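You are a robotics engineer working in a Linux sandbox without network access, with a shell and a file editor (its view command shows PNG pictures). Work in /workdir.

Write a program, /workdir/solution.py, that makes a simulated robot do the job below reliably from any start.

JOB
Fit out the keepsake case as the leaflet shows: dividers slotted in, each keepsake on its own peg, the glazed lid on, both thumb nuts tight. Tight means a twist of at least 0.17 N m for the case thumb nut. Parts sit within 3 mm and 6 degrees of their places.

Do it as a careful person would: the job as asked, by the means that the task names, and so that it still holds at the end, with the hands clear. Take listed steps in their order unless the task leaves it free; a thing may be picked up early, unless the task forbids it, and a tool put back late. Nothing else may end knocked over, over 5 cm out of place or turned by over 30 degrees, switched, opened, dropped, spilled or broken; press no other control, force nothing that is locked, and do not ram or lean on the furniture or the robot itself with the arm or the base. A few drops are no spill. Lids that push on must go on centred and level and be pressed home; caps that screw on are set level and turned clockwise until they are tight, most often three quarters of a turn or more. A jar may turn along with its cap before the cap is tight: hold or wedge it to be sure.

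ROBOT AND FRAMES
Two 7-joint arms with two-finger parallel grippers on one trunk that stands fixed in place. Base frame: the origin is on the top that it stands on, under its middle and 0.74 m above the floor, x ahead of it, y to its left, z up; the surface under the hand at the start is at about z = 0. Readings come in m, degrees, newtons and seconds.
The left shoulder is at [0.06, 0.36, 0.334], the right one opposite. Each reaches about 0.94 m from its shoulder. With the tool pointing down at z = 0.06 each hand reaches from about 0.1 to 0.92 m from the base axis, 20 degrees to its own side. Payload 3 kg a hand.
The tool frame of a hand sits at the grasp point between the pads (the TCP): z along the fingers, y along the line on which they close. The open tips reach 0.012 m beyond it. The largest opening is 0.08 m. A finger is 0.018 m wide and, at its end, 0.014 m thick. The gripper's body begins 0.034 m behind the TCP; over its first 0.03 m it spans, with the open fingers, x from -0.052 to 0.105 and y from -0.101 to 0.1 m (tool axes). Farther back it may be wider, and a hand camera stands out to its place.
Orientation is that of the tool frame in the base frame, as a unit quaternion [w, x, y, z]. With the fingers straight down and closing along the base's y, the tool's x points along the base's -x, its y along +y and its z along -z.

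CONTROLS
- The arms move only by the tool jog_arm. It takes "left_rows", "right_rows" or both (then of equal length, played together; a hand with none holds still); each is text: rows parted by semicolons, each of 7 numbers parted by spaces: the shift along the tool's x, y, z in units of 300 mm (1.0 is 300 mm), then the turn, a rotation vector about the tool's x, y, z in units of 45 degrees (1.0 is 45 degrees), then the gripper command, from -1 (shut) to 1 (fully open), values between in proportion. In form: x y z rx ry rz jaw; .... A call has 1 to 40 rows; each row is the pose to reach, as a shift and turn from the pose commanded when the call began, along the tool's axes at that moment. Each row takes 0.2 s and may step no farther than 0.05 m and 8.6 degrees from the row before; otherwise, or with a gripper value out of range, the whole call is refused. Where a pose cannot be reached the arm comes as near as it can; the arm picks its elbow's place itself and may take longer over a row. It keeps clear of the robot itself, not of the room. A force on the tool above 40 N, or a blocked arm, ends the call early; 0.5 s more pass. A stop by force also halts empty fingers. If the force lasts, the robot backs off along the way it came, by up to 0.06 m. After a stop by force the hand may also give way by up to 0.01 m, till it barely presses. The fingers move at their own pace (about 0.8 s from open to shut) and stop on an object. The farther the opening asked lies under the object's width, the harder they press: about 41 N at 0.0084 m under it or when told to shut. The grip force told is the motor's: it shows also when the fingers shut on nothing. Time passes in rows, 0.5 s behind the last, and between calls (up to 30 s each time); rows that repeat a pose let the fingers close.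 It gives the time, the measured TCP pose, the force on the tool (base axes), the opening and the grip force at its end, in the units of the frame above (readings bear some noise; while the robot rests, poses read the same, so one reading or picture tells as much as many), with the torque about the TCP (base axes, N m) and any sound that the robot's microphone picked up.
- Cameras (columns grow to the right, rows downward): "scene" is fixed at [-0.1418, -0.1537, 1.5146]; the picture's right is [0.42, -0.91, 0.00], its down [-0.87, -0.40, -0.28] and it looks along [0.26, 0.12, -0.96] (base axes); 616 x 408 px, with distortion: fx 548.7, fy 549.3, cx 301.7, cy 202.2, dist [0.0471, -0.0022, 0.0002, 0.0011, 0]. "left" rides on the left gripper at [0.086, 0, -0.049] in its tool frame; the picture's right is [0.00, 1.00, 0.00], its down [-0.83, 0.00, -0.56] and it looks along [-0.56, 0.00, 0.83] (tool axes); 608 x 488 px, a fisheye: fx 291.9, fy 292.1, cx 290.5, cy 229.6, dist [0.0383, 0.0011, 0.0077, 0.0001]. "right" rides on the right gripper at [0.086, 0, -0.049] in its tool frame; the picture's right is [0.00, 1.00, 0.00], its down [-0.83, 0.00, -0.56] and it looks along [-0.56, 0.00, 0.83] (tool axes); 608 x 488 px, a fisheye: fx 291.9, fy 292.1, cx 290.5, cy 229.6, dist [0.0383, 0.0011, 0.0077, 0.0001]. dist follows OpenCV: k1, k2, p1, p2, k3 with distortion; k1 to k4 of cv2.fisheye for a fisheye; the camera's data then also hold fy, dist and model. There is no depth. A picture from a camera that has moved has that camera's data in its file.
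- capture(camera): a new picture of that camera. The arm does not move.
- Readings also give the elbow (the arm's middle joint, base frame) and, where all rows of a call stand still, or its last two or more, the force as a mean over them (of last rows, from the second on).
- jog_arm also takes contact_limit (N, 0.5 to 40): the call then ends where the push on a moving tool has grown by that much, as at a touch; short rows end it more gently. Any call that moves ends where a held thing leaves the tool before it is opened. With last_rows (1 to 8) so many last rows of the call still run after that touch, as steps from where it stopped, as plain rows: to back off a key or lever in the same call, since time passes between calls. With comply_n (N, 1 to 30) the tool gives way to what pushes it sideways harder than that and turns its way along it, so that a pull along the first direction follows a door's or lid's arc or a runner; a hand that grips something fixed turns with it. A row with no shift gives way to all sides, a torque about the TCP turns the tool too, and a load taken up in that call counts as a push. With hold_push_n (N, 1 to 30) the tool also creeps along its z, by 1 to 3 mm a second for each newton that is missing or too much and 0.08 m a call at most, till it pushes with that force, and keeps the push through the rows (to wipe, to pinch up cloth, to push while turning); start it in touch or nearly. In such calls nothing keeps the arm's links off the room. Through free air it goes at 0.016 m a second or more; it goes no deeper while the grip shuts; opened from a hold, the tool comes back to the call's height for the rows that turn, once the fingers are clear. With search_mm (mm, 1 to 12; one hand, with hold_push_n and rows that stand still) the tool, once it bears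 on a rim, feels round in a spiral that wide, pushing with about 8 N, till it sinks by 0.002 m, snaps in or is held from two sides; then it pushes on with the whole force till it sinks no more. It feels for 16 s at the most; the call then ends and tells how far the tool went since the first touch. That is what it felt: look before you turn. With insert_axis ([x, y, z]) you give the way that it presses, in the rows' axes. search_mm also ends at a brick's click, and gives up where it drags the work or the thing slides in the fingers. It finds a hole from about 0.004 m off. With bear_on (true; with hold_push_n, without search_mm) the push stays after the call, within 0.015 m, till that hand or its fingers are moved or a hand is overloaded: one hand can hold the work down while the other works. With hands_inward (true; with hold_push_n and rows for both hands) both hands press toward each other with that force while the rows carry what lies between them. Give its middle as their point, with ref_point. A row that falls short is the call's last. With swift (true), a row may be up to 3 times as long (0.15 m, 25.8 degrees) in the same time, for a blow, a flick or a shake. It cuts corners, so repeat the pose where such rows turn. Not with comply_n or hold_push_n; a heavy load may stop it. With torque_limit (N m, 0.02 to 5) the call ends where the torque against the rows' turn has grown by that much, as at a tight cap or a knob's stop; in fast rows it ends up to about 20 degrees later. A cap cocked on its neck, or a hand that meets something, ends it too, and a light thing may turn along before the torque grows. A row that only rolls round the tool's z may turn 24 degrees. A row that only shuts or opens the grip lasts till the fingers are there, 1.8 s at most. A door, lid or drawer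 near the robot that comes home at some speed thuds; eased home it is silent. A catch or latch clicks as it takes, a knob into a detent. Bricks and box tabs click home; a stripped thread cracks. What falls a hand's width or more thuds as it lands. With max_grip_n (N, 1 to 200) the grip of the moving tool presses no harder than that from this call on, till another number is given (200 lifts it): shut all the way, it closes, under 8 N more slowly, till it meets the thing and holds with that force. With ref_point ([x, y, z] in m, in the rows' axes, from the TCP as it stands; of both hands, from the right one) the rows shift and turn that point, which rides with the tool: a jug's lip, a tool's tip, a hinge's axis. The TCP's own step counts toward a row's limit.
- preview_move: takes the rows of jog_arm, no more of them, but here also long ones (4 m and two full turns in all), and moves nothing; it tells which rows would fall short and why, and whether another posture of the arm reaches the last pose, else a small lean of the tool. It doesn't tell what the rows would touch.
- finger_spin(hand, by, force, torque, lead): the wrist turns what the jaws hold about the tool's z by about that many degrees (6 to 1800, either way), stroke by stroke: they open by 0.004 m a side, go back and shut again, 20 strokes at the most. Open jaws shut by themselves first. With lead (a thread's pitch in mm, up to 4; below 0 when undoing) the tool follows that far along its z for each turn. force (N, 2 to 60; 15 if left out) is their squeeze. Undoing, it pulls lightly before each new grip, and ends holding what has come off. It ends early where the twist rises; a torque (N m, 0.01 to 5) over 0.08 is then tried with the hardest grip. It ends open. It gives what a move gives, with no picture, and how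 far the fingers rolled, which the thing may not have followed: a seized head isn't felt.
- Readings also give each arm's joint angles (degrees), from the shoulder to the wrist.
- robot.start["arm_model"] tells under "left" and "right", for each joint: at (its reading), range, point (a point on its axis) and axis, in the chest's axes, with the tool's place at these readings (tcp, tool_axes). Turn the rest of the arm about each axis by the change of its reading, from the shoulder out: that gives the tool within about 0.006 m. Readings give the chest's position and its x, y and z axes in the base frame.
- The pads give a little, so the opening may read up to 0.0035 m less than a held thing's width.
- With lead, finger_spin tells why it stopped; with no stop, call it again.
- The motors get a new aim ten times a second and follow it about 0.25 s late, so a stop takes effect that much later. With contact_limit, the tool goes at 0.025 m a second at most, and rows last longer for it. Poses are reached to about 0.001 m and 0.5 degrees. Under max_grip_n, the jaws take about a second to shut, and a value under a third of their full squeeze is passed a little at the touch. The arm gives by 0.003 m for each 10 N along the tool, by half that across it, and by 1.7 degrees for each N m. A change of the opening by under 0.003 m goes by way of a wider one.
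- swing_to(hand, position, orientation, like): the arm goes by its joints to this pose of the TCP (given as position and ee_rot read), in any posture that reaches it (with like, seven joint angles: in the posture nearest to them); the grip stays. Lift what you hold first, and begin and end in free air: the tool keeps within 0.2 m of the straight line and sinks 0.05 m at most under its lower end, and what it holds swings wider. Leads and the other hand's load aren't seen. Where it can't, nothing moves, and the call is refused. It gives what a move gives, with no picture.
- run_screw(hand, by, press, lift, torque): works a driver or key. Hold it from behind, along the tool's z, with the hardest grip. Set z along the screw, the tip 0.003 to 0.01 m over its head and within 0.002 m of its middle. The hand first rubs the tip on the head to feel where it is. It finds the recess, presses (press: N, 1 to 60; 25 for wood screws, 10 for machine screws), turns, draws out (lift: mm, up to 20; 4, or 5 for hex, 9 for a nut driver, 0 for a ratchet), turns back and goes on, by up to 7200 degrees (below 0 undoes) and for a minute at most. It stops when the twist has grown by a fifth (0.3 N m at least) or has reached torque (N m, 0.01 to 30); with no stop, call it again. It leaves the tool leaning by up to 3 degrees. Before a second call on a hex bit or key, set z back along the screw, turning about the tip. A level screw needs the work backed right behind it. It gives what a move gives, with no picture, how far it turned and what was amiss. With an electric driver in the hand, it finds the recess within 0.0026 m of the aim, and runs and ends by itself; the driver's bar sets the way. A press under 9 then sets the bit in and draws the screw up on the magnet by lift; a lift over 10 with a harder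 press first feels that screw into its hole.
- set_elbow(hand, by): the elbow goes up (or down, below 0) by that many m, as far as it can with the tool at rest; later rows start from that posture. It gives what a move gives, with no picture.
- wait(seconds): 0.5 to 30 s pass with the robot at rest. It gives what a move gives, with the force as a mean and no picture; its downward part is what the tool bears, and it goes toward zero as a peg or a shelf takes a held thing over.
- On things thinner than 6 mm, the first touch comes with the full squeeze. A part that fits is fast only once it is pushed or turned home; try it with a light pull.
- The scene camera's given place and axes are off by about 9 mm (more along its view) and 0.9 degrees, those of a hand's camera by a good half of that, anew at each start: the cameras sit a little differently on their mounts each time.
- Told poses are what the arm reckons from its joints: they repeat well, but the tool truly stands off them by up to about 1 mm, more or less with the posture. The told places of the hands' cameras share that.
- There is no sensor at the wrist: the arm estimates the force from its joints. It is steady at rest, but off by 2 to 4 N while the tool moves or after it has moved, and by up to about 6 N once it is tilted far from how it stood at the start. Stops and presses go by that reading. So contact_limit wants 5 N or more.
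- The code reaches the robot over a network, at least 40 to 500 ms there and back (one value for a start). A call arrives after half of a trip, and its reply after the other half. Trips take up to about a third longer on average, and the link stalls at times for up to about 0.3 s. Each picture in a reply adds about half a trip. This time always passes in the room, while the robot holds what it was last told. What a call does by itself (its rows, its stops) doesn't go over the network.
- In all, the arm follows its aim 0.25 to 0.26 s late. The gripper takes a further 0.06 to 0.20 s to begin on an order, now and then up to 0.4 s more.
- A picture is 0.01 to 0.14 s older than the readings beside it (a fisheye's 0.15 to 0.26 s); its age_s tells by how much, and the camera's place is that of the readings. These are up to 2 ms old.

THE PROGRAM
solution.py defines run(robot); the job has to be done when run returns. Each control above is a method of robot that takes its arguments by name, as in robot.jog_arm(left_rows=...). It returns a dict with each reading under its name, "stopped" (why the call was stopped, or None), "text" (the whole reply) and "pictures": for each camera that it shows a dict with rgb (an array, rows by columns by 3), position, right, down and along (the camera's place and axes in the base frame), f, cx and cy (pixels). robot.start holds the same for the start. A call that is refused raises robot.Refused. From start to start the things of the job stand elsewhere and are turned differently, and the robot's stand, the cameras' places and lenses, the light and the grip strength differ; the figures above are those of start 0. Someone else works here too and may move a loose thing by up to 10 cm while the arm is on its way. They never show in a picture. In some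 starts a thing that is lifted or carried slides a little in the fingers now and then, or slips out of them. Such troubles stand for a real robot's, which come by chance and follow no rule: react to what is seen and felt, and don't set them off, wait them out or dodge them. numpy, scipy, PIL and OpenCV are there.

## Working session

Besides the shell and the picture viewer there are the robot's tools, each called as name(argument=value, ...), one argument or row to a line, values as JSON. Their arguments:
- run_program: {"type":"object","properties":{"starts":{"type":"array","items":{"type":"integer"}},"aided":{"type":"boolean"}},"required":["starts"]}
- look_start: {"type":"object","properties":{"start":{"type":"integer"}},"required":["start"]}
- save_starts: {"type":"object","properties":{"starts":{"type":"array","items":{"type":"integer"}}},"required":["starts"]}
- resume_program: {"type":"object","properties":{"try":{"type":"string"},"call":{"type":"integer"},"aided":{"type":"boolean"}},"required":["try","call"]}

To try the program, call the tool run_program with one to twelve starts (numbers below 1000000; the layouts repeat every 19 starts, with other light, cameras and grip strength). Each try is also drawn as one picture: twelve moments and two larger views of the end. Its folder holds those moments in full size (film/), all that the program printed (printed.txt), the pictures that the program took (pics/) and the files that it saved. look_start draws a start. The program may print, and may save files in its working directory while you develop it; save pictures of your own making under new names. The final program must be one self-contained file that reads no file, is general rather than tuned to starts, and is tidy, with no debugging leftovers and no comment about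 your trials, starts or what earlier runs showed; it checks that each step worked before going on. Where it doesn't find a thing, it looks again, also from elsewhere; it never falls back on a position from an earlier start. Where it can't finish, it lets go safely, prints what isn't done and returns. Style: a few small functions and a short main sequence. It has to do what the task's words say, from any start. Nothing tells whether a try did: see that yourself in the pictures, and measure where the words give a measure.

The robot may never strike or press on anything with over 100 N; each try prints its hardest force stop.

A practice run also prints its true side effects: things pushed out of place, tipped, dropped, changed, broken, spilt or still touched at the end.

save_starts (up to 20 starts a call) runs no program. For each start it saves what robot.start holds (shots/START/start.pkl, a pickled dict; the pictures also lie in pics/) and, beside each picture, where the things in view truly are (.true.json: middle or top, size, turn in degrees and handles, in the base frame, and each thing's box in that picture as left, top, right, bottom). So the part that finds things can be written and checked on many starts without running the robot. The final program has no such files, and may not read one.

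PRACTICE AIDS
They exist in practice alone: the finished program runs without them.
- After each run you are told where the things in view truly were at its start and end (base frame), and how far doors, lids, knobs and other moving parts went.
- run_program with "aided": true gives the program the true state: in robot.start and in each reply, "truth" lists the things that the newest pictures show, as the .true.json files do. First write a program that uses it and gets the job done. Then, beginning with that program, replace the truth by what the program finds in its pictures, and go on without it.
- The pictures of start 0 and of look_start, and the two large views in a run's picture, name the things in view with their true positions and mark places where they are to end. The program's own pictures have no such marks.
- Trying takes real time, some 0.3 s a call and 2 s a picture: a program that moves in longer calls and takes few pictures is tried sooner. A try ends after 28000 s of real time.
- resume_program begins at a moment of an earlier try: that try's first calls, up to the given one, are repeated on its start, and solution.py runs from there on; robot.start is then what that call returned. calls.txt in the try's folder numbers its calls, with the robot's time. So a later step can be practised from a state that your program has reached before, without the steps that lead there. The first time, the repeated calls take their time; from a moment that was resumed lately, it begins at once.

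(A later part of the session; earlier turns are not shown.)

run_program(
  starts=[101,108,96,112,110,113,95,97,99],
  aided=true,
)

```text
start 101: the program ran to its end; ended at 467 s after 239 calls; force stops 0; side effects: none; picture: runs/037_start101/film.png
truly, at the start (base frame, m): keepsake case middle [0.421, 0.202, 0.046], turned -95.0 degrees; long divider middle [0.289, 0.215, 0.022], turned -90.0 degrees; short divider middle [0.242, 0.295, 0.022], turned -90.0 degrees; short divider middle [0.242, 0.135, 0.022], turned -90.0 degrees; short divider middle [0.197, 0.215, 0.022], turned -90.0 degrees; urchin shell middle [0.114, 0.152, 0.011], turned -3.0 degrees; pine cone middle [0.418, -0.222, 0.019], turned -101.0 degrees; thread reel middle [0.296, 0.041, 0.025], turned 73.0 degrees; table bell middle [0.398, -0.022, 0.027], turned 36.0 degrees; bottle cork middle [0.496, -0.089, 0.027], turned 40.0 degrees; chess pawn middle [0.58, -0.029, 0.019], turned 81.0 degrees; toy lighthouse middle [0.489, -0.042, 0.028], turned -84.0 degrees; painted egg middle [0.074, -0.038, 0.017], turned -113.0 degrees; glazed case lid middle [0.3, 0.557, 0.017], turned 5.0 degrees; case thumb nut middle [0.111, 0.243, 0.005], turned 171.0 degrees; case thumb nut middle [0.288, -0.141, 0.011], turned 120.0 degrees
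truly, at the end (base frame, m): keepsake case middle [0.419, 0.199, 0.046], turned -95.0 degrees; long divider middle [0.289, 0.215, 0.022], turned -90.0 degrees; short divider middle [0.242, 0.295, 0.022], turned -90.0 degrees; short divider middle [0.242, 0.135, 0.022], turned -90.0 degrees; short divider middle [0.197, 0.215, 0.022], turned -90.0 degrees; urchin shell middle [0.114, 0.152, 0.011], turned -3.0 degrees; pine cone middle [0.418, -0.222, 0.019], turned -101.0 degrees; thread reel middle [0.296, 0.041, 0.025], turned 73.0 degrees; table bell middle [0.398, -0.022, 0.027], turned 36.0 degrees; bottle cork middle [0.496, -0.089, 0.027], turned 40.0 degrees; chess pawn middle [0.58, -0.029, 0.019], turned 81.0 degrees; toy lighthouse middle [0.489, -0.042, 0.028], turned -84.0 degrees; painted egg middle [0.38, 0.109, 0.034], turned -83.0 degrees; glazed case lid middle [0.3, 0.557, 0.017], turned 5.0 degrees; case thumb nut middle [0.339, -0.02, 0.014], turned 140.0 degrees; case thumb nut middle [0.219, 0.0, 0.014], turned 86.0 degrees
Not done: long divider, short divider, short divider, short divider, urchin shell, pine cone, thread reel, table bell, bottle cork, chess pawn, toy lighthouse, lid, thumb nut, thumb nut

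start 108: the program ran to its end; ended at 465 s after 251 calls; force stops 0; side effects: none; picture: runs/037_start108/film.png
truly, at the start (base frame, m): keepsake case middle [0.407, 0.165, 0.046], turned -90.0 degrees; long divider middle [0.289, 0.165, 0.022], turned -90.0 degrees; short divider middle [0.242, 0.245, 0.022], turned -90.0 degrees; short divider middle [0.242, 0.085, 0.022], turned -90.0 degrees; short divider middle [0.197, 0.165, 0.022], turned -90.0 degrees; urchin shell middle [0.18, -0.008, 0.02], turned 90.0 degrees; thread reel middle [0.348, -0.054, 0.025], turned 9.0 degrees; table bell middle [0.515, -0.114, 0.027], turned 95.0 degrees; bottle cork middle [0.466, -0.008, 0.027], turned 96.0 degrees; chess pawn middle [0.2, -0.154, 0.028], turned 45.0 degrees; toy lighthouse middle [0.249, -0.218, 0.019], turned 138.0 degrees; painted egg middle [0.123, 0.111, 0.017], turned 7.0 degrees; glazed case lid middle [0.294, 0.449, 0.017], turned 173.0 degrees; case thumb nut middle [0.166, -0.217, 0.005], turned 144.0 degrees; keepsake leaflet middle [0.63, 0.165, 0.133], turned -90.0 degrees; keepsake project board middle [0.347, 0.165, 0.01], turned -90.0 degrees
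truly, at the end (base frame, m): keepsake case middle [0.407, 0.165, 0.046], turned -90.0 degrees; long divider middle [0.289, 0.165, 0.022], turned -90.0 degrees; short divider middle [0.242, 0.245, 0.022], turned -90.0 degrees; short divider middle [0.242, 0.085, 0.022], turned -90.0 degrees; short divider middle [0.197, 0.165, 0.022], turned -90.0 degrees; urchin shell middle [0.18, -0.008, 0.02], turned 90.0 degrees; pine cone middle [0.437, 0.196, 0.036], turned 62.0 degrees; thread reel middle [0.348, -0.054, 0.025], turned 9.0 degrees; table bell middle [0.515, -0.114, 0.027], turned 95.0 degrees; bottle cork middle [0.466, -0.008, 0.027], turned 96.0 degrees; chess pawn middle [0.2, -0.154, 0.028], turned 45.0 degrees; toy lighthouse middle [0.249, -0.218, 0.019], turned 138.0 degrees; painted egg middle [0.123, 0.111, 0.017], turned 7.0 degrees; glazed case lid middle [0.294, 0.449, 0.017], turned 173.0 degrees; case thumb nut middle [0.26, -0.059, 0.014], turned -67.0 degrees; case thumb nut middle [0.42, -0.06, 0.014], turned -110.0 degrees
No look from there: the right hand did not get through
No look from there: the right hand did not get through
No look from there: the right hand did not get through
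Not done: long divider, short divider, short divider, short divider, urchin shell, thread reel, table bell, bottle cork, chess pawn, toy lighthouse, painted egg, lid, thumb nut, thumb nut

start 96: the program ran to its end; ended at 238 s after 139 calls; force stops 0; side effects: none; picture: runs/037_start96/film.png
truly, at the start (base frame, m): keepsake case middle [0.407, 0.215, 0.046], turned -90.0 degrees; long divider middle [0.289, 0.215, 0.022], turned -90.0 degrees; short divider middle [0.242, 0.295, 0.022], turned -90.0 degrees; short divider middle [0.242, 0.135, 0.022], turned -90.0 degrees; short divider middle [0.197, 0.215, 0.022], turned -90.0 degrees; urchin shell middle [0.177, 0.061, 0.02], turned -147.0 degrees; pine cone middle [0.256, -0.163, 0.011], turned -4.0 degrees; thread reel middle [0.336, -0.019, 0.025], turned -112.0 degrees; table bell middle [0.601, -0.055, 0.018], turned 38.0 degrees; bottle cork middle [0.394, -0.127, 0.027], turned -153.0 degrees; toy lighthouse middle [0.462, -0.033, 0.028], turned 38.0 degrees; painted egg middle [0.503, -0.128, 0.026], turned 119.0 degrees; glazed case lid middle [0.347, 0.475, 0.017], turned 0.0 degrees; case thumb nut middle [0.383, -0.037, 0.014], turned 80.0 degrees; case thumb nut middle [0.252, -0.08, 0.014], turned -105.0 degrees; keepsake leaflet middle [0.63, 0.215, 0.133], turned -90.0 degrees
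truly, at the end (base frame, m): keepsake case middle [0.404, 0.215, 0.046], turned -89.0 degrees; long divider middle [0.289, 0.215, 0.022], turned -90.0 degrees; short divider middle [0.242, 0.295, 0.022], turned -90.0 degrees; short divider middle [0.242, 0.135, 0.022], turned -90.0 degrees; short divider middle [0.197, 0.215, 0.022], turned -90.0 degrees; pine cone middle [0.256, -0.163, 0.011], turned -4.0 degrees; thread reel middle [0.336, -0.019, 0.025], turned -112.0 degrees; table bell middle [0.601, -0.055, 0.018], turned 38.0 degrees; bottle cork middle [0.394, -0.127, 0.027], turned -153.0 degrees; chess pawn middle [0.372, 0.245, 0.036], turned -154.0 degrees; toy lighthouse middle [0.462, -0.033, 0.028], turned 38.0 degrees; painted egg middle [0.503, -0.128, 0.026], turned 119.0 degrees; glazed case lid middle [0.347, 0.475, 0.017], turned 0.0 degrees; case thumb nut middle [0.383, -0.037, 0.014], turned 80.0 degrees; case thumb nut middle [0.252, -0.08, 0.014], turned -105.0 degrees
Not done: long divider, short divider, short divider, short divider, urchin shell, pine cone, thread reel, table bell, bottle cork, toy lighthouse, painted egg, lid, thumb nut, thumb nut

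start 112: the program ran to its end; ended at 393 s after 230 calls; force stops 0; side effects: none; picture: runs/037_start112/film.png
truly, at the start (base frame, m): keepsake case middle [0.407, 0.215, 0.046], turned -90.0 degrees; long divider middle [0.289, 0.215, 0.022], turned -90.0 degrees; short divider middle [0.242, 0.295, 0.022], turned -90.0 degrees; short divider middle [0.242, 0.135, 0.022], turned -90.0 degrees; short divider middle [0.197, 0.215, 0.022], turned -90.0 degrees; urchin shell middle [0.211, 0.033, 0.02], turned -127.0 degrees; pine cone middle [0.078, -0.054, 0.019], turned 75.0 degrees; thread reel middle [0.114, 0.103, 0.016], turned -144.0 degrees; table bell middle [0.42, -0.131, 0.027], turned 170.0 degrees; bottle cork middle [0.577, -0.054, 0.018], turned -99.0 degrees; chess pawn middle [0.226, -0.161, 0.019], turned -105.0 degrees; toy lighthouse middle [0.55, -0.088, 0.011], turned -86.0 degrees; painted egg middle [0.101, 0.205, 0.017], turned 174.0 degrees; glazed case lid middle [0.346, 0.559, 0.017], turned -48.0 degrees; case thumb nut middle [0.21, -0.113, 0.014], turned 2.0 degrees; keepsake leaflet middle [0.63, 0.215, 0.133], turned -90.0 degrees
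truly, at the end (base frame, m): keepsake case middle [0.407, 0.215, 0.046], turned -90.0 degrees; long divider middle [0.289, 0.215, 0.022], turned -90.0 degrees; short divider middle [0.242, 0.295, 0.022], turned -90.0 degrees; short divider middle [0.242, 0.135, 0.022], turned -90.0 degrees; short divider middle [0.197, 0.215, 0.022], turned -90.0 degrees; urchin shell middle [0.211, 0.033, 0.02], turned -127.0 degrees; pine cone middle [0.438, 0.246, 0.036], turned 165.0 degrees; thread reel middle [0.114, 0.103, 0.016], turned -144.0 degrees; table bell middle [0.42, -0.131, 0.027], turned 170.0 degrees; bottle cork middle [0.577, -0.054, 0.018], turned -99.0 degrees; chess pawn middle [0.226, -0.161, 0.019], turned -105.0 degrees; toy lighthouse middle [0.55, -0.088, 0.011], turned -86.0 degrees; painted egg middle [0.101, 0.205, 0.017], turned 174.0 degrees; glazed case lid middle [0.346, 0.559, 0.017], turned -48.0 degrees; case thumb nut middle [0.28, -0.039, 0.014], turned 130.0 degrees; case thumb nut middle [0.36, -0.001, 0.014], turned 2.0 degrees
Not done: long divider, short divider, short divider, short divider, urchin shell, thread reel, table bell, bottle cork, chess pawn, toy lighthouse, painted egg, lid, thumb nut, thumb nut

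start 110: the program ran to its end; ended at 384 s after 225 calls; force stops 0; side effects: none; picture: runs/037_start110/film.png
truly, at the start (base frame, m): keepsake case middle [0.357, 0.065, 0.046], turned -90.0 degrees; long divider middle [0.239, 0.065, 0.022], turned -90.0 degrees; short divider middle [0.192, 0.145, 0.022], turned -90.0 degrees; short divider middle [0.192, -0.015, 0.022], turned -90.0 degrees; short divider middle [0.147, 0.065, 0.022], turned -90.0 degrees; urchin shell middle [0.267, -0.154, 0.02], turned -15.0 degrees; pine cone middle [0.204, -0.317, 0.011], turned -15.0 degrees; thread reel middle [0.132, -0.249, 0.025], turned -1.0 degrees; table bell middle [0.423, -0.353, 0.018], turned -163.0 degrees; bottle cork middle [0.359, -0.271, 0.027], turned -170.0 degrees; chess pawn middle [0.052, -0.08, 0.019], turned 139.0 degrees; toy lighthouse middle [0.338, -0.209, 0.028], turned 21.0 degrees; painted egg middle [0.522, -0.259, 0.017], turned -50.0 degrees; glazed case lid middle [0.264, 0.41, 0.017], turned -58.0 degrees; case thumb nut middle [0.316, -0.325, 0.005], turned 125.0 degrees; case thumb nut middle [0.077, 0.196, 0.005], turned 146.0 degrees
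truly, at the end (base frame, m): keepsake case middle [0.353, 0.065, 0.046], turned -89.0 degrees; long divider middle [0.239, 0.065, 0.022], turned -90.0 degrees; short divider middle [0.192, 0.145, 0.022], turned -90.0 degrees; short divider middle [0.192, -0.015, 0.022], turned -90.0 degrees; short divider middle [0.147, 0.065, 0.022], turned -90.0 degrees; urchin shell middle [0.267, -0.154, 0.02], turned -15.0 degrees; pine cone middle [0.204, -0.317, 0.011], turned -15.0 degrees; thread reel middle [0.385, 0.034, 0.033], turned 49.0 degrees; table bell middle [0.423, -0.353, 0.018], turned -163.0 degrees; bottle cork middle [0.359, -0.271, 0.027], turned -170.0 degrees; chess pawn middle [0.322, 0.095, 0.036], turned 81.0 degrees; toy lighthouse middle [0.338, -0.209, 0.028], turned 21.0 degrees; painted egg middle [0.522, -0.259, 0.017], turned -50.0 degrees; glazed case lid middle [0.264, 0.41, 0.017], turned -58.0 degrees; case thumb nut middle [0.316, -0.325, 0.005], turned 125.0 degrees; case thumb nut middle [0.077, 0.196, 0.005], turned 146.0 degrees
Not done: long divider, short divider, short divider, short divider, urchin shell, pine cone, table bell, bottle cork, toy lighthouse, painted egg, lid, thumb nut, thumb nut

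start 113: the program ran to its end; ended at 379 s after 207 calls; force stops 0; side effects: none; picture: runs/037_start113/film.png
truly, at the start (base frame, m): keepsake case middle [0.407, 0.015, 0.046], turned -90.0 degrees; long divider middle [0.289, 0.015, 0.022], turned -90.0 degrees; short divider middle [0.242, 0.095, 0.022], turned -90.0 degrees; short divider middle [0.242, -0.065, 0.022], turned -90.0 degrees; short divider middle [0.197, 0.015, 0.022], turned -90.0 degrees; urchin shell middle [0.397, -0.173, 0.02], turned 55.0 degrees; pine cone middle [0.536, -0.261, 0.019], turned -138.0 degrees; thread reel middle [0.503, -0.171, 0.025], turned -41.0 degrees; table bell middle [0.474, -0.321, 0.027], turned 122.0 degrees; bottle cork middle [0.24, -0.214, 0.027], turned 128.0 degrees; chess pawn middle [0.108, -0.04, 0.019], turned 151.0 degrees; toy lighthouse middle [0.254, -0.384, 0.019], turned -68.0 degrees; painted egg middle [0.219, -0.158, 0.026], turned 116.0 degrees; glazed case lid middle [0.356, 0.344, 0.017], turned -6.0 degrees; case thumb nut middle [0.097, -0.185, 0.005], turned 57.0 degrees; case thumb nut middle [0.091, -0.116, 0.005], turned -68.0 degrees
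truly, at the end (base frame, m): keepsake case middle [0.407, 0.015, 0.046], turned -90.0 degrees; long divider middle [0.289, 0.015, 0.022], turned -90.0 degrees; short divider middle [0.242, 0.095, 0.022], turned -90.0 degrees; short divider middle [0.242, -0.065, 0.022], turned -90.0 degrees; short divider middle [0.197, 0.015, 0.022], turned -90.0 degrees; urchin shell middle [0.397, -0.173, 0.02], turned 55.0 degrees; pine cone middle [0.536, -0.261, 0.019], turned -138.0 degrees; thread reel middle [0.503, -0.171, 0.025], turned -41.0 degrees; table bell middle [0.474, -0.321, 0.027], turned 122.0 degrees; bottle cork middle [0.24, -0.214, 0.027], turned 128.0 degrees; chess pawn middle [0.376, 0.047, 0.036], turned -119.0 degrees; toy lighthouse middle [0.254, -0.384, 0.019], turned -68.0 degrees; painted egg middle [0.219, -0.158, 0.026], turned 116.0 degrees; glazed case lid middle [0.356, 0.344, 0.017], turned -6.0 degrees; case thumb nut middle [0.421, -0.239, 0.014], turned 72.0 degrees; case thumb nut middle [0.34, -0.219, 0.014], turned -22.0 degrees
Not done: long divider, short divider, short divider, short divider, urchin shell, pine cone, thread reel, table bell, bottle cork, toy lighthouse, painted egg, lid, thumb nut, thumb nut

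start 95: the program ran to its end; ended at 659 s after 321 calls; force stops 0; side effects: none; picture: runs/037_start95/film.png
truly, at the start (base frame, m): keepsake case middle [0.407, 0.115, 0.046], turned -90.0 degrees; long divider middle [0.289, 0.115, 0.022], turned -90.0 degrees; short divider middle [0.242, 0.195, 0.022], turned -90.0 degrees; short divider middle [0.242, 0.035, 0.022], turned -90.0 degrees; short divider middle [0.197, 0.115, 0.022], turned -90.0 degrees; urchin shell middle [0.271, -0.251, 0.011], turned 7.0 degrees; pine cone middle [0.385, -0.061, 0.028], turned -73.0 degrees; thread reel middle [0.131, 0.072, 0.016], turned 82.0 degrees; table bell middle [0.297, -0.053, 0.027], turned -177.0 degrees; bottle cork middle [0.472, -0.221, 0.027], turned -78.0 degrees; chess pawn middle [0.402, -0.107, 0.028], turned -66.0 degrees; toy lighthouse middle [0.176, -0.193, 0.028], turned -145.0 degrees; painted egg middle [0.115, -0.097, 0.017], turned 172.0 degrees; glazed case lid middle [0.368, 0.452, 0.017], turned -50.0 degrees; case thumb nut middle [0.453, -0.095, 0.014], turned 23.0 degrees; case thumb nut middle [0.4, -0.189, 0.014], turned -60.0 degrees
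truly, at the end (base frame, m): keepsake case middle [0.407, 0.115, 0.046], turned -90.0 degrees; long divider middle [0.289, 0.115, 0.022], turned -90.0 degrees; short divider middle [0.242, 0.195, 0.022], turned -90.0 degrees; short divider middle [0.242, 0.035, 0.022], turned -90.0 degrees; short divider middle [0.197, 0.115, 0.022], turned -90.0 degrees; urchin shell middle [0.239, -0.081, 0.02], turned -23.0 degrees; pine cone middle [0.34, -0.159, 0.028], turned -45.0 degrees; thread reel middle [0.261, -0.139, 0.025], turned -79.0 degrees; table bell middle [0.359, -0.061, 0.027], turned 166.0 degrees; bottle cork middle [0.472, -0.221, 0.027], turned -78.0 degrees; chess pawn middle [0.402, -0.107, 0.028], turned -66.0 degrees; toy lighthouse middle [0.176, -0.193, 0.028], turned -145.0 degrees; painted egg middle [0.115, -0.097, 0.017], turned 172.0 degrees; glazed case lid middle [0.368, 0.452, 0.017], turned -49.0 degrees; case thumb nut middle [0.453, -0.095, 0.014], turned 23.0 degrees; case thumb nut middle [0.3, -0.199, 0.014], turned 62.0 degrees
No look from there: the right hand did not get through
Not done: long divider, short divider, short divider, short divider, urchin shell, pine cone, thread reel, table bell, bottle cork, chess pawn, toy lighthouse, painted egg, lid, thumb nut, thumb nut

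start 97: the program ran to its end; ended at 698 s after 376 calls; force stops 0; side effects: none; picture: runs/037_start97/film.png
truly, at the start (base frame, m): keepsake case middle [0.407, 0.115, 0.046], turned -90.0 degrees; long divider middle [0.289, 0.115, 0.022], turned -90.0 degrees; short divider middle [0.242, 0.195, 0.022], turned -90.0 degrees; short divider middle [0.242, 0.035, 0.022], turned -90.0 degrees; short divider middle [0.197, 0.115, 0.022], turned -90.0 degrees; pine cone middle [0.289, -0.281, 0.019], turned 52.0 degrees; thread reel middle [0.212, -0.223, 0.025], turned 83.0 degrees; table bell middle [0.429, -0.186, 0.027], turned -16.0 degrees; bottle cork middle [0.576, -0.16, 0.018], turned 119.0 degrees; chess pawn middle [0.439, -0.267, 0.01], turned 0.0 degrees; toy lighthouse middle [0.436, -0.121, 0.028], turned 0.0 degrees; painted egg middle [0.278, -0.174, 0.026], turned -23.0 degrees; glazed case lid middle [0.273, 0.393, 0.017], turned 173.0 degrees; case thumb nut middle [0.202, -0.068, 0.014], turned -17.0 degrees; keepsake leaflet middle [0.63, 0.115, 0.133], turned -90.0 degrees; keepsake project board middle [0.347, 0.115, 0.01], turned -90.0 degrees
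truly, at the end (base frame, m): keepsake case middle [0.407, 0.115, 0.046], turned -90.0 degrees; long divider middle [0.289, 0.115, 0.022], turned -90.0 degrees; short divider middle [0.242, 0.195, 0.022], turned -90.0 degrees; short divider middle [0.242, 0.035, 0.022], turned -90.0 degrees; short divider middle [0.197, 0.115, 0.022], turned -90.0 degrees; urchin shell middle [0.13, -0.098, 0.011], turned -103.0 degrees; pine cone middle [0.289, -0.281, 0.019], turned 52.0 degrees; thread reel middle [0.212, -0.223, 0.025], turned 83.0 degrees; table bell middle [0.429, -0.186, 0.027], turned -16.0 degrees; bottle cork middle [0.32, -0.08, 0.027], turned 164.0 degrees; chess pawn middle [0.4, -0.061, 0.028], turned 51.0 degrees; toy lighthouse middle [0.44, -0.08, 0.028], turned -26.0 degrees; painted egg middle [0.26, -0.121, 0.026], turned -146.0 degrees; glazed case lid middle [0.273, 0.393, 0.017], turned 173.0 degrees; case thumb nut middle [0.321, -0.14, 0.014], turned 105.0 degrees; case thumb nut middle [0.202, -0.068, 0.014], turned -17.0 degrees
Not done: long divider, short divider, short divider, short divider, urchin shell, pine cone, thread reel, table bell, bottle cork, chess pawn, toy lighthouse, painted egg, lid, thumb nut, thumb nut

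start 99: the program ran to its end; ended at 593 s after 303 calls; force stops 0; side effects: none; picture: runs/037_start99/film.png
truly, at the start (base frame, m): keepsake case middle [0.4, 0.117, 0.046], turned -90.0 degrees; long divider middle [0.282, 0.117, 0.022], turned -90.0 degrees; short divider middle [0.235, 0.197, 0.022], turned -90.0 degrees; short divider middle [0.236, 0.037, 0.022], turned -90.0 degrees; short divider middle [0.19, 0.117, 0.022], turned -90.0 degrees; urchin shell middle [0.288, -0.12, 0.02], turned -24.0 degrees; pine cone middle [0.226, -0.246, 0.019], turned 101.0 degrees; thread reel middle [0.609, -0.151, 0.016], turned -86.0 degrees; table bell middle [0.267, -0.19, 0.027], turned -67.0 degrees; bottle cork middle [0.497, -0.197, 0.027], turned 5.0 degrees; chess pawn middle [0.126, -0.012, 0.01], turned 109.0 degrees; toy lighthouse middle [0.29, -0.268, 0.011], turned 178.0 degrees; painted egg middle [0.378, -0.262, 0.017], turned -126.0 degrees; glazed case lid middle [0.288, 0.401, 0.017], turned -167.0 degrees; case thumb nut middle [0.089, 0.159, 0.005], turned -178.0 degrees; case thumb nut middle [0.091, -0.114, 0.005], turned 21.0 degrees
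truly, at the end (base frame, m): keepsake case middle [0.4, 0.117, 0.046], turned -90.0 degrees; long divider middle [0.282, 0.117, 0.022], turned -90.0 degrees; short divider middle [0.235, 0.197, 0.022], turned -90.0 degrees; short divider middle [0.236, 0.037, 0.022], turned -90.0 degrees; short divider middle [0.19, 0.117, 0.022], turned -90.0 degrees; urchin shell middle [0.34, -0.161, 0.02], turned -26.0 degrees; pine cone middle [0.226, -0.246, 0.019], turned 101.0 degrees; thread reel middle [0.609, -0.151, 0.016], turned -86.0 degrees; table bell middle [0.267, -0.19, 0.027], turned -67.0 degrees; bottle cork middle [0.497, -0.197, 0.027], turned 5.0 degrees; chess pawn middle [0.419, -0.16, 0.019], turned -128.0 degrees; toy lighthouse middle [0.29, -0.268, 0.011], turned 178.0 degrees; painted egg middle [0.22, -0.06, 0.026], turned -155.0 degrees; glazed case lid middle [0.288, 0.401, 0.017], turned -167.0 degrees; case thumb nut middle [0.28, -0.1, 0.014], turned 123.0 degrees; case thumb nut middle [0.219, -0.158, 0.014], turned 165.0 degrees
Not done: long divider, short divider, short divider, short divider, urchin shell, pine cone, thread reel, table bell, bottle cork, chess pawn, toy lighthouse, painted egg, lid, thumb nut, thumb nut
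```

```bash
cd /workdir/dev; cat p[0-9]_*.py > ../solution.py; cd ../runs; for s in 95 97 99; do echo "== $s"; grep -E "=====|SWEEP|FAIL|RESULT|HELD|PRINT|TROUBLE|STOP|take |Traceback" 037_start$s/log.txt | sed 's/|.*//' | cut -c1-150; done
```

```text
== 95
#65 t84 ===== urchin shell cpu 63
#83 t180 SWEEP right [257.3, -266.3, 17.3, -60.0, 54.0, 0.0]
#89 t186 close_in TROUBLE the right hand did not get through 0.79/87 0.79/87 0.78/163 0.75/76
#89 t186 take TROUBLE the right hand did not get through 0.79/87 0.79/87 0.78/163 0.75/76
#89 t186 FAIL the right hand did not get through
#129 t256 take width 28.8 in hand [-0.0, -1.2, -20.7, 89.9, 7.1, -0.0] 
#131 t258 HELD [-0.0, -1.2, -20.7, 89.9, 7.1, -0.0] at [257.0, -250.0, 120.0] err [-0.7, 1.6, 0.2] tilt 0/0
#150 t288 RESULT at [239.0, -80.0, 20.0] err [-0.5, 0.8, 0.1] tilt 0/0
#150 t288 ===== pine cone cpu 104
#156 t341 SWEEP right [406.1, -62.8, 29.7, 90.0, -33.0, 0.0]
#169 t357 take width 24.6 in hand [-10.8, 0.1, -19.5, -90.1, 0.2, -32.9] 
#171 t358 HELD [-10.8, 0.1, -19.5, -90.1, 0.2, -32.9] at [406.0, -121.0, 118.0] err [0.3, -0.8, -1.1] tilt 0/1
#201 t398 jog_arm STOP stopped in row 18 (right hand): the arm was blocked (arm near the robot's body); the commanded pose is now the measured one ["s
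#201 t398 PRINT No look from there: the right hand did not get through
#201 t398 RESULT at [340.0, -160.0, 27.0] err [0.2, -0.5, -1.4] tilt 0/0
#201 t398 ===== thread reel cpu 136
#206 t427 SWEEP left [126.4, 50.2, 30.5, -15.0, 57.0, -0.0]
#219 t443 take width 24.9 in hand [23.9, -0.1, -18.4, 26.4, -53.9, -22.0] 
#221 t444 HELD [23.9, -0.1, -18.4, 26.4, -53.9, -22.0] at [213.0, 27.0, 76.0] err [-0.2, -1.0, 0.1] tilt 0/1
#240 t482 RESULT at [261.0, -139.0, 26.0] err [0.1, 0.0, 0.6] tilt 0/0
#240 t482 ===== table bell cpu 156
#243 t517 SWEEP left [316.1, -62.7, 31.8, -105.0, 54.0, 0.0]
#256 t533 take width 20.7 in hand [15.4, -0.0, -16.1, 98.8, 12.2, -53.0] 
#258 t534 HELD [15.4, -0.0, -16.1, 98.8, 12.2, -53.0] at [294.0, -144.0, 93.0] err [0.3, 0.9, 0.7] tilt 0/1
#281 t565 RESULT at [359.0, -61.0, 27.0] err [0.2, 0.3, 0.1] tilt 0/0
#281 t565 ===== thumb nut cpu 188
#284 t585 SWEEP left [411.4, -209.0, 25.0, -150.0, -33.0, -0.0]
#297 t600 take width 24.0 in hand [-7.5, -0.0, -14.4, 145.7, -28.2, 18.1] 
#299 t601 HELD [-7.5, -0.0, -14.4, 145.7, -28.2, 18.1] at [462.0, -180.0, 106.0] err [-1.4, -1.1, -0.9] tilt 0/1
#318 t640 RESULT at [300.0, -199.0, 14.0] err [-0.4, 0.2, -0.1] tilt 0/0
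#321 t659 PRINT Not done: long divider, short divider, short divider, short divider, urchin shell, pine cone, thread reel, table bell, bottle cork, ch
== 97
#65 t91 ===== bottle cork cpu 61
#65 t91 take TROUBLE no hand finds room to get there 
#65 t91 FAIL no hand finds room to get there
#98 t182 take width 25.9 in hand [-0.2, -0.1, -33.5, -44.8, -0.3, -0.0] 
#100 t183 HELD [-0.2, -0.1, -33.5, -44.8, -0.3, -0.0] at [576.0, -160.0, 127.0] err [-0.3, 0.3, -0.3] tilt 0/0
#123 t217 RESULT at [319.0, -80.0, 26.0] err [-0.5, 0.0, -0.5] tilt 0/0
#123 t217 ===== chess pawn cpu 98
#158 t278 jog_arm STOP stopped in row 4 (right hand): the held thing left the tool; the commanded pose is now the measured one ['stopped in row 4 (rig
#158 t278 take TROUBLE it slipped out of the fingers 97:0.97/123 97:0.97/123 98:0.93/243 98:0.95/117 98:0.90/338 98:0.90/94
#158 t278 FAIL it slipped out of the fingers
#212 t358 take width 16.1 in hand [-0.5, -0.0, -31.4, 105.0, -0.0, 0.1] 
#214 t359 HELD [-0.5, -0.0, -31.4, 105.0, -0.0, 0.1] at [435.0, -256.0, 129.0] err [0.6, 0.1, -0.7] tilt 0/0
#233 t394 RESULT at [400.0, -60.0, 27.0] err [-0.3, 0.8, -0.6] tilt 0/0
#233 t394 ===== toy lighthouse cpu 121
#239 t436 SWEEP right [447.2, -101.4, 40.8, 150.0, -33.0, -0.0]
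#252 t454 take width 20.6 in hand [-16.8, -0.0, -26.3, -145.2, -28.2, -18.1] 
#254 t456 HELD [-16.8, -0.0, -26.3, -145.2, -28.2, -18.1] at [499.0, -131.0, 121.0] err [0.3, -0.3, 0.3] tilt 0/2
#276 t500 RESULT at [439.0, -80.0, 28.0] err [-0.6, -0.1, 0.0] tilt 0/0
#276 t500 ===== painted egg cpu 141
#291 t538 SWEEP left [291.1, -191.8, 30.2, 30.0, 57.0, 0.0]
#304 t556 take width 25.2 in hand [16.5, -0.0, -14.3, -46.9, -46.6, 37.8] 
#306 t557 HELD [16.5, -0.0, -14.3, -46.9, -46.6, 37.8] at [368.0, -148.0, 86.0] err [-0.7, -0.1, -0.2] tilt 0/1
#327 t597 RESULT at [260.0, -121.0, 26.0] err [0.0, 0.4, -0.1] tilt 0/0
#327 t597 ===== thumb nut cpu 158
#333 t631 SWEEP right [91.6, -91.5, 15.7, 30.0, 51.0, -0.0]
#346 t648 take width 23.5 in hand [9.4, 0.0, -12.9, -42.2, -42.2, 31.6] 
#348 t649 HELD [9.4, 0.0, -12.9, -42.2, -42.2, 31.6] at [162.0, -51.0, 74.0] err [-0.5, -0.2, -0.1] tilt 0/0
#374 t689 RESULT at [321.0, -140.0, 14.0] err [-0.1, 0.0, -0.2] tilt 0/0
#376 t698 PRINT Not done: long divider, short divider, short divider, short divider, urchin shell, pine cone, thread reel, table bell, bottle cork, ch
== 99
#65 t97 ===== urchin shell cpu 63
#68 t131 SWEEP left [298.4, -135.9, 25.2, -150.0, -36.0, -0.0]
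#81 t149 take width 29.0 in hand [-8.7, -0.0, -14.3, 144.7, -30.3, 19.6] 
#83 t150 HELD [-8.7, -0.0, -14.3, 144.7, -30.3, 19.6] at [353.0, -103.0, 107.0] err [0.2, -0.5, -0.6] tilt 0/1
#102 t185 RESULT at [340.0, -161.0, 20.0] err [0.3, -0.3, 0.0] tilt 0/0
#102 t185 ===== chess pawn cpu 83
#132 t244 take width 14.9 in hand [-31.1, -0.1, 6.7, -171.8, 61.7, -173.0] 
#134 t245 HELD [-31.1, -0.1, 6.7, -171.8, 61.7, -173.0] at [160.0, -13.0, 114.0] err [-1.3, -0.9, -0.8] tilt 100/98
#153 t283 RESULT at [420.0, -161.0, 19.0] err [0.5, -1.1, -0.2] tilt 99/99
#153 t283 ===== painted egg cpu 105
#153 t283 take TROUBLE no hand finds room to get there 
#153 t283 FAIL no hand finds room to get there
#183 t343 take width 24.9 in hand [0.2, -0.0, -26.2, 90.0, 0.0, -0.0] 
#185 t344 HELD [0.2, -0.0, -26.2, 90.0, 0.0, -0.0] at [378.0, -263.0, 127.0] err [0.2, -1.0, -0.4] tilt 0/0
#204 t377 RESULT at [221.0, -61.0, 26.0] err [0.7, -0.5, 0.0] tilt 0/0
#204 t377 ===== thumb nut cpu 124
#207 t399 SWEEP left [106.3, -95.2, 16.7, -210.0, -30.0, -0.0]
#220 t415 take width 23.4 in hand [-5.5, -0.0, -16.6, -146.1, -25.5, -16.1] 
#222 t416 HELD [-5.5, -0.0, -16.6, -146.1, -25.5, -16.1] at [150.0, -121.0, 100.0] err [-2.5, 1.0, -0.9] tilt 0/0
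#244 t456 RESULT at [219.0, -158.0, 14.0] err [-0.1, -0.5, -0.1] tilt 0/0
#244 t456 ===== thumb nut cpu 141
#244 t456 take TROUBLE no hand finds room to get there 
#244 t456 FAIL no hand finds room to get there
#279 t544 take width 24.0 in hand [0.3, -0.0, -15.9, -149.9, -0.0, 0.0] 
#281 t546 HELD [0.3, -0.0, -15.9, -149.9, -0.0, 0.0] at [89.0, 160.0, 114.0] err [0.4, 0.7, -0.7] tilt 0/0
#301 t583 RESULT at [281.0, -100.0, 13.0] err [0.7, 0.4, -0.6] tilt 0/0
#303 t593 PRINT Not done: long divider, short divider, short divider, short divider, urchin shell, pine cone, thread reel, table bell, bottle cork, ch
```

```bash
cd /workdir/runs; for s in 101 108 96 112 110 113; do echo "== $s"; grep -E "=====|approach|FAIL|RESULT|PRINT|TROUBLE|STOP|MISS|BAD|preview|Traceback" 037_start$s/log.txt | sed 's/|.*//' | cut -c1-170; done
```

```text
== 101
#64 t100 ===== painted egg cpu 60
#67 t138 approach left [75.8, -40.2, 22.0, -60.0, 57.0, 0.0] direct False 
#87 t174 set_down BAD at [240.0, -20.0, 27.0] err [166.0, 18.0, 9.5] tilt 0/0 
#96 t186 preview left hand would fall short: row 17, 18 (row 17: the arm would meet the robot's body; short by 0.0 m and 65.0 degrees; another posture of the arm reaches 
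#97 t186 preview left hand would fall short: row 19, 20 (row 19: the arm would meet the robot's body; short by 0.001 m and 65.0 degrees; another posture of the arm reache
#98 t186 preview left hand would fall short: row 18, 19 (row 18: the arm would meet the robot's body; short by 0.0 m and 58.0 degrees; another posture of the arm reaches 
#105 t204 approach left [240.8, -20.7, 34.4, -105.0, 0.0, 0.0] direct True 
#125 t234 goes_in MISS 
#139 t255 ===== thumb nut cpu 73
#145 t282 approach right [112.6, 242.5, 16.5, 120.0, -30.0, -0.0] direct False 
#167 t321 set_down BAD at [340.0, -20.0, 14.0] err [52.0, 121.0, 3.0] tilt 0/32 
#176 t332 preview right hand would fall short: row 17, 18, 19, 20 (row 17: the arm would meet the robot's body; short by 0.0 m and 68.0 degrees; another posture of the ar
#177 t332 preview right hand would fall short: row 18, 19, 20, 21 (row 18: the arm would meet the robot's body; short by 0.0 m and 66.0 degrees; another posture of the ar
#181 t341 RESULT at [340.0, -20.0, 14.0] err [1.3, -0.3, -0.2] tilt 0/0
#181 t341 ===== thumb nut cpu 81
#192 t365 preview right hand would fall short: row 28, 29, 30, 31, 32, 33 (row 28: the arm would meet the robot's body; short by 0.002 m and 45.0 degrees; another posture
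#193 t365 preview right hand would fall short: row 28, 29, 30, 31, 32, 33, 34 (row 28: the arm would meet the robot's body; short by 0.002 m and 45.0 degrees; another pos
#203 t397 approach left [288.5, -146.1, 19.6, -91.6, 29.2, -1.5] direct True 
#225 t436 set_down BAD at [220.0, 0.0, 14.0] err [-119.0, 20.0, 0.0] tilt 0/0 
#237 t455 RESULT at [220.0, -0.0, 14.0] err [0.9, -0.2, -0.4] tilt 0/0
#239 t467 PRINT Not done: long divider, short divider, short divider, short divider, urchin shell, pine cone, thread reel, table bell, bottle cork, chess pawn, toy lighth
== 108
#65 t88 ===== pine cone cpu 64
#68 t127 preview right hand would fall short: row 34, 35, 36, 37, 38, 39, 40 (row 34: the arm would meet the robot's body; short by 0.005 m and 93.0 degrees; another post
#69 t127 preview right hand would fall short: row 28, 29, 30, 31, 32, 33, 34, 35, 36, 37, 38, 39, 40 (row 28: the arm would meet the robot's body; short by 0.005 m and 74
#70 t127 preview left hand would fall short: row 32, 33, 34, 35, 36 (row 32: the arm would meet the robot's body; short by 0.009 m and 86.0 degrees; another posture of th
#71 t127 preview right hand would fall short: row 37, 38, 39, 40 (row 37: the arm would meet the robot's body; short by 0.007 m and 100.0 degrees; no clear posture reache
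#72 t127 preview right hand would fall short: row 29, 30, 31, 32, 33, 34, 35, 36, 37, 38, 39, 40 (row 29: the arm would meet the robot's body; short by 0.004 m and 75.0 d
#73 t127 preview right hand would fall short: row 27, 28, 29, 30, 31, 32, 33, 34, 35, 36, 37, 38, 39, 40 (row 27: the arm would meet the robot's body; short by 0.004 m an
#76 t136 approach left [61.0, 60.6, 21.1, -165.0, -33.0, 0.0] direct False 
#96 t168 set_down BAD at [220.0, -80.0, 28.0] err [161.0, -141.0, 8.5] tilt 0/0 
#105 t179 preview left hand would fall short: row 17, 18 (row 17: the arm would meet the robot's body; short by 0.001 m and 75.0 degrees; another posture of the arm reach
#106 t179 preview left hand would fall short: row 19, 20 (row 19: the arm would meet the robot's body; short by 0.001 m and 74.0 degrees; another posture of the arm reach
#107 t179 preview left hand would fall short: row 17, 18, 19, 20 (row 17: the arm would meet the robot's body; short by 0.0 m and 70.0 degrees; another posture of the arm
#108 t179 preview left hand would fall short: row 18, 19 (row 18: the arm would meet the robot's body; short by 0.0 m and 72.0 degrees; another posture of the arm reaches
#109 t179 preview left hand would fall short: row 18, 19, 20, 21 (row 18: the arm would meet the robot's body; short by 0.0 m and 63.0 degrees; another posture of the arm
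#116 t194 approach left [220.0, -80.5, 33.2, -120.0, -0.0, -0.0] direct True 
#142 t227 ===== thumb nut cpu 79
#147 t253 jog_arm  None ['right hand out of reach, approached as far as the arm can: row 5 (row 5: joint 1, 2 at its end (1 is at the shoulder); short by 0.017 m and 2.0 
#147 t253 approach TROUBLE the right hand did not get through 
#147 t253 take TROUBLE the right hand did not get through 
#147 t253 FAIL the right hand did not get through
#155 t278 jog_arm  None ['right hand out of reach, approached as far as the arm can: row 6 (row 6: joint 1, 2 at its end (1 is at the shoulder); short by 0.024 m and 2.0 
#155 t278 PRINT No look from there: the right hand did not get through
#161 t302 jog_arm  None ['right hand out of reach, approached as far as the arm can: row 6 (row 6: joint 1, 2 at its end (1 is at the shoulder); short by 0.02 m and 2.0 d
#161 t302 PRINT No look from there: the right hand did not get through
#167 t325 jog_arm  None ['right hand out of reach, approached as far as the arm can: row 6 (row 6: joint 1, 2 at its end (1 is at the shoulder); short by 0.02 m and 2.0 d
#167 t325 PRINT No look from there: the right hand did not get through
#173 t350 approach left [89.3, 229.5, 15.7, -45.0, 51.0, 0.0] direct False 
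#195 t382 set_down BAD at [260.0, -60.0, 14.0] err [94.0, 157.0, 9.0] tilt 0/0 
#204 t393 preview left hand would fall short: row 17, 18 (row 17: the arm would meet the robot's body; short by 0.001 m and 67.0 degrees; another posture of the arm reach
#205 t393 preview left hand would fall short: row 19, 20 (row 19: the arm would meet the robot's body; short by 0.001 m and 67.0 degrees; another posture of the arm reach
#206 t393 preview left hand would fall short: row 18, 19 (row 18: the arm would meet the robot's body; short by 0.0 m and 60.0 degrees; another posture of the arm reaches
#207 t393 preview left hand would fall short: row 17, 18, 19, 20 (row 17: the arm would meet the robot's body; short by 0.0 m and 62.0 degrees; another posture of the arm
#208 t393 preview left hand would fall short: row 18, 19, 20, 21 (row 18: the arm would meet the robot's body; short by 0.0 m and 53.0 degrees; another posture of the arm
#212 t400 RESULT at [259.0, -60.0, 14.0] err [-0.6, -0.6, -0.3] tilt 0/0
#212 t400 ===== thumb nut cpu 99
#215 t404 approach left [165.0, -217.5, 15.1, -165.0, -0.0, -0.0] direct True 
#237 t438 set_down BAD at [420.0, -60.0, 14.0] err [160.0, -1.0, 0.1] tilt 0/0 
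#249 t454 RESULT at [420.0, -60.0, 14.0] err [-0.2, -0.3, -0.4] tilt 0/0
#251 t464 PRINT Not done: long divider, short divider, short divider, short divider, urchin shell, thread reel, table bell, bottle cork, chess pawn, toy lighthouse, paint
== 96
#64 t88 ===== chess pawn cpu 62
#67 t126 preview right hand would fall short: row 30, 31, 32, 33, 34, 35, 36, 37, 38, 39, 40 (row 30: the arm would meet the robot's body; short by 0.01 m and 81.0 degree
#68 t126 preview right hand would fall short: row 30, 31, 32, 33, 34, 35, 36, 37, 38, 39, 40 (row 30: the arm would meet the robot's body; short by 0.005 m and 79.0 degre
#69 t126 preview right hand would fall short: row 32, 33, 34, 35, 36, 37, 38, 39, 40 (row 32: the arm would meet the robot's body; short by 0.005 m and 85.0 degrees; anot
#73 t138 approach right [59.0, 69.7, 32.2, 45.0, 45.0, 0.0] direct False 
#93 t169 set_down BAD at [260.0, -20.0, 28.0] err [202.0, -89.0, 9.0] tilt 0/0 
#102 t178 preview right hand would fall short: row 16, 17 (row 16: joint 7 at its end (1 is at the shoulder); short by 0.001 m and 73.0 degrees; another posture of the ar
#103 t178 preview right hand would fall short: row 18, 19 (row 18: joint 2, 7 at its end (1 is at the shoulder); short by 0.001 m and 39.0 degrees; another posture of the
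#110 t193 approach right [260.2, -19.7, 40.4, 120.0, -0.0, -0.0] direct True 
#139 t238 PRINT Not done: long divider, short divider, short divider, short divider, urchin shell, pine cone, thread reel, table bell, bottle cork, toy lighthouse, painte
== 112
#64 t93 ===== pine cone cpu 57
#67 t128 approach left [79.3, -53.8, 21.5, -180.0, -27.0, 0.0] direct False 
#87 t162 set_down BAD at [260.0, -40.0, 28.0] err [182.0, 14.0, 8.5] tilt 0/0 
#96 t173 preview left hand would fall short: row 16, 17 (row 16: the arm would meet the robot's body; short by 0.0 m and 64.0 degrees; another posture of the arm reaches 
#97 t173 preview left hand would fall short: row 19, 20 (row 19: the arm would meet the robot's body; short by 0.001 m and 65.0 degrees; another posture of the arm reache
#98 t173 preview left hand would fall short: row 18, 19 (row 18: the arm would meet the robot's body; short by 0.0 m and 57.0 degrees; another posture of the arm reaches 
#105 t189 approach left [259.7, -39.8, 33.2, -90.0, -0.0, -0.0] direct True 
#131 t225 ===== thumb nut cpu 73
#134 t237 preview right hand would fall short: row 28, 29, 30, 31, 32, 33, 34, 35, 36, 37, 38, 39, 40 (row 28: the arm would meet the robot's body; short by 0.005 m and 7
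#135 t237 preview right hand would fall short: row 27, 28, 29, 30, 31, 32, 33, 34, 35, 36, 37, 38, 39, 40 (row 27: the arm would meet the robot's body; short by 0.009 m a
#136 t237 preview right hand would fall short: row 25, 26, 27, 28, 29, 30, 31, 32, 33, 34, 35, 36, 37, 38, 39, 40 (row 25: the arm would meet the robot's body; short by 0
#137 t237 preview right hand would fall short: row 32, 33, 34, 35, 36, 37, 38, 39, 40 (row 32: the arm would meet the robot's body; short by 0.005 m and 87.0 degrees; ano
#138 t237 preview right hand would fall short: row 30, 31, 32, 33, 34, 35, 36, 37, 38, 39, 40 (row 30: the arm would meet the robot's body; short by 0.005 m and 81.0 degr
#139 t237 preview right hand would fall short: row 30, 31, 32, 33, 34, 35, 36, 37, 38, 39, 40 (row 30: the arm would meet the robot's body; short by 0.01 m and 82.0 degre
#140 t237 preview right hand would fall short: row 37, 38, 39, 40 (row 37: the arm would meet the robot's body; short by 0.006 m and 103.0 degrees; another posture of the
#141 t237 preview right hand would fall short: row 34, 35, 36, 37, 38, 39, 40 (row 34: the arm would meet the robot's body; short by 0.006 m and 94.0 degrees; another pos
#142 t237 preview left hand would fall short: row 31, 32, 33, 34, 35 (row 31: the arm would meet the robot's body; short by 0.009 m and 85.0 degrees; another posture of t
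#143 t237 preview right hand would fall short: row 28, 29, 30, 31, 32, 33, 34, 35, 36, 37, 38, 39, 40 (row 28: the arm would meet the robot's body; short by 0.005 m and 7
#147 t252 approach right [60.3, 68.7, 16.4, 0.0, 36.0, -0.0] direct False 
#169 t288 set_down BAD at [280.0, -40.0, 14.0] err [70.0, 73.0, 0.1] tilt 0/0 
#178 t299 preview right hand would fall short: row 16, 17 (row 16: joint 7 at its end (1 is at the shoulder); short by 0.002 m and 32.0 degrees; another posture of the ar
#179 t299 preview right hand would fall short: row 18, 19 (row 18: joint 2, 7 at its end (1 is at the shoulder); short by 0.001 m and 43.0 degrees; another posture of the
#180 t299 preview right hand would fall short: row 18, 19, 20, 21 (row 18: joint 2, 7 at its end (1 is at the shoulder); short by 0.002 m and 35.0 degrees; another postur
#181 t299 preview right hand would fall short: row 17, 18, 19 (row 17: joint 7 at its end (1 is at the shoulder); short by 0.001 m and 26.0 degrees; another posture of th
#185 t308 RESULT at [280.0, -39.0, 14.0] err [-0.4, 0.2, -0.3] tilt 0/0
#185 t308 ===== thumb nut cpu 84
#191 t328 approach left [209.7, -113.5, 23.6, -90.0, 0.0, 0.0] direct True 
#213 t362 set_down BAD at [360.0, 0.0, 14.0] err [80.0, 39.0, 0.0] tilt 0/0 
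#222 t371 preview left hand would fall short: row 16, 17 (row 16: joint 7 at its end (1 is at the shoulder); short by 0.001 m and 43.0 degrees; another posture of the arm
#226 t380 RESULT at [360.0, -1.0, 14.0] err [-0.3, 0.5, -0.3] tilt 0/0
#227 t385 jog_arm  None ['left hand out of reach, approached as far as the arm can: row 10 (row 10: joint 5, 6 at its end (1 is at the shoulder); short by 0.04 m and 2.0 
#228 t387 jog_arm  None ['left hand out of reach, approached as far as the arm can: row 2 (row 2: joint 5, 6 at its end (1 is at the shoulder); short by 0.021 m and 1.0 d
#229 t388 jog_arm  None ['left hand out of reach, approached as far as the arm can: row 1 (row 1: joint 5, 6 at its end (1 is at the shoulder); short by 0.024 m and 2.0 d
#230 t393 PRINT Not done: long divider, short divider, short divider, short divider, urchin shell, thread reel, table bell, bottle cork, chess pawn, toy lighthouse, paint
== 110
#65 t95 ===== thread reel cpu 64
#80 t154 approach left [133.2, -247.3, 35.7, -120.0, -30.0, -0.0] direct False 
#100 t186 set_down BAD at [200.0, -140.0, 25.0] err [68.0, 109.0, 0.0] tilt 0/0 
#115 t210 approach left [200.1, -140.0, 42.3, -135.0, -0.0, 0.0] direct True 
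#141 t244 ===== chess pawn cpu 81
#142 t244 preview left hand would fall short: row 26, 27, 28, 29, 30, 31 (row 26: the arm would meet the robot's body; short by 0.003 m and 93.0 degrees; another posture 
#143 t244 preview left hand would fall short: row 19, 20, 21, 22, 23, 24 (row 19: the arm would meet the robot's body; short by 0.005 m and 88.0 degrees; another posture 
#144 t244 preview left hand would fall short: row 26, 27, 28, 29, 30, 31 (row 26: the arm would meet the robot's body; short by 0.003 m and 87.0 degrees; another posture 
#145 t244 preview left hand would fall short: row 20, 21, 22, 23, 24 (row 20: the arm would meet the robot's body; short by 0.005 m and 100.0 degrees; another posture of 
#148 t253 approach left [53.8, -80.6, 32.4, -45.0, 36.0, -0.0] direct False 
#168 t284 set_down BAD at [340.0, -120.0, 28.0] err [288.0, -40.0, 9.1] tilt 0/0 
#177 t297 preview left hand would fall short: row 19, 20, 21, 22 (row 19: the arm would meet the robot's body; short by 0.001 m and 85.0 degrees; another posture of the a
#178 t297 preview left hand would fall short: row 17, 18, 19, 20, 21, 22 (row 17: the arm would meet the robot's body; short by 0.0 m and 83.0 degrees; another posture of
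#188 t326 approach right [340.5, -120.0, 40.7, 120.0, 0.0, 0.0] direct True 
#208 t351 goes_in MISS 
#225 t384 PRINT Not done: long divider, short divider, short divider, short divider, urchin shell, pine cone, table bell, bottle cork, toy lighthouse, painted egg, lid, t
== 113
#64 t101 ===== chess pawn cpu 62
#67 t135 approach left [109.2, -42.2, 32.8, -210.0, -30.0, 0.0] direct False 
#87 t174 set_down BAD at [360.0, 220.0, 28.0] err [252.0, 260.0, 9.0] tilt 0/0 
#96 t185 preview left hand would fall short: row 18, 19, 20, 21 (row 18: the arm would meet the robot's body; short by 0.0 m and 58.0 degrees; another posture of the arm 
#103 t203 approach left [360.5, 220.4, 40.7, -90.0, -0.0, 0.0] direct True 
#129 t239 ===== thumb nut cpu 77
#132 t244 approach left [91.0, -116.9, 15.1, -105.0, 0.0, -0.0] direct True 
#154 t281 set_down BAD at [340.0, -220.0, 14.0] err [243.0, -35.0, 9.1] tilt 0/0 
#166 t301 RESULT at [339.0, -220.0, 14.0] err [-0.8, -0.9, -0.2] tilt 0/0
#166 t301 ===== thumb nut cpu 82
#169 t307 approach left [96.5, -185.2, 15.3, -135.0, -0.0, 0.0] direct True 
#191 t344 set_down BAD at [420.0, -240.0, 14.0] err [80.0, -21.0, 0.0] tilt 0/0 
#200 t355 preview left hand would fall short: row 18, 19, 20, 21 (row 18: joint 7 at its end (1 is at the shoulder); short by 0.0 m and 74.0 degrees; another posture of t
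#201 t355 preview left hand would fall short: row 20, 21, 22, 23, 24 (row 20: joint 7 at its end (1 is at the shoulder); short by 0.0 m and 69.0 degrees; another posture 
#205 t365 RESULT at [420.0, -240.0, 14.0] err [-1.1, -1.1, -0.4] tilt 0/0
#207 t379 PRINT Not done: long divider, short divider, short divider, short divider, urchin shell, pine cone, thread reel, table bell, bottle cork, toy lighthouse, painte
```

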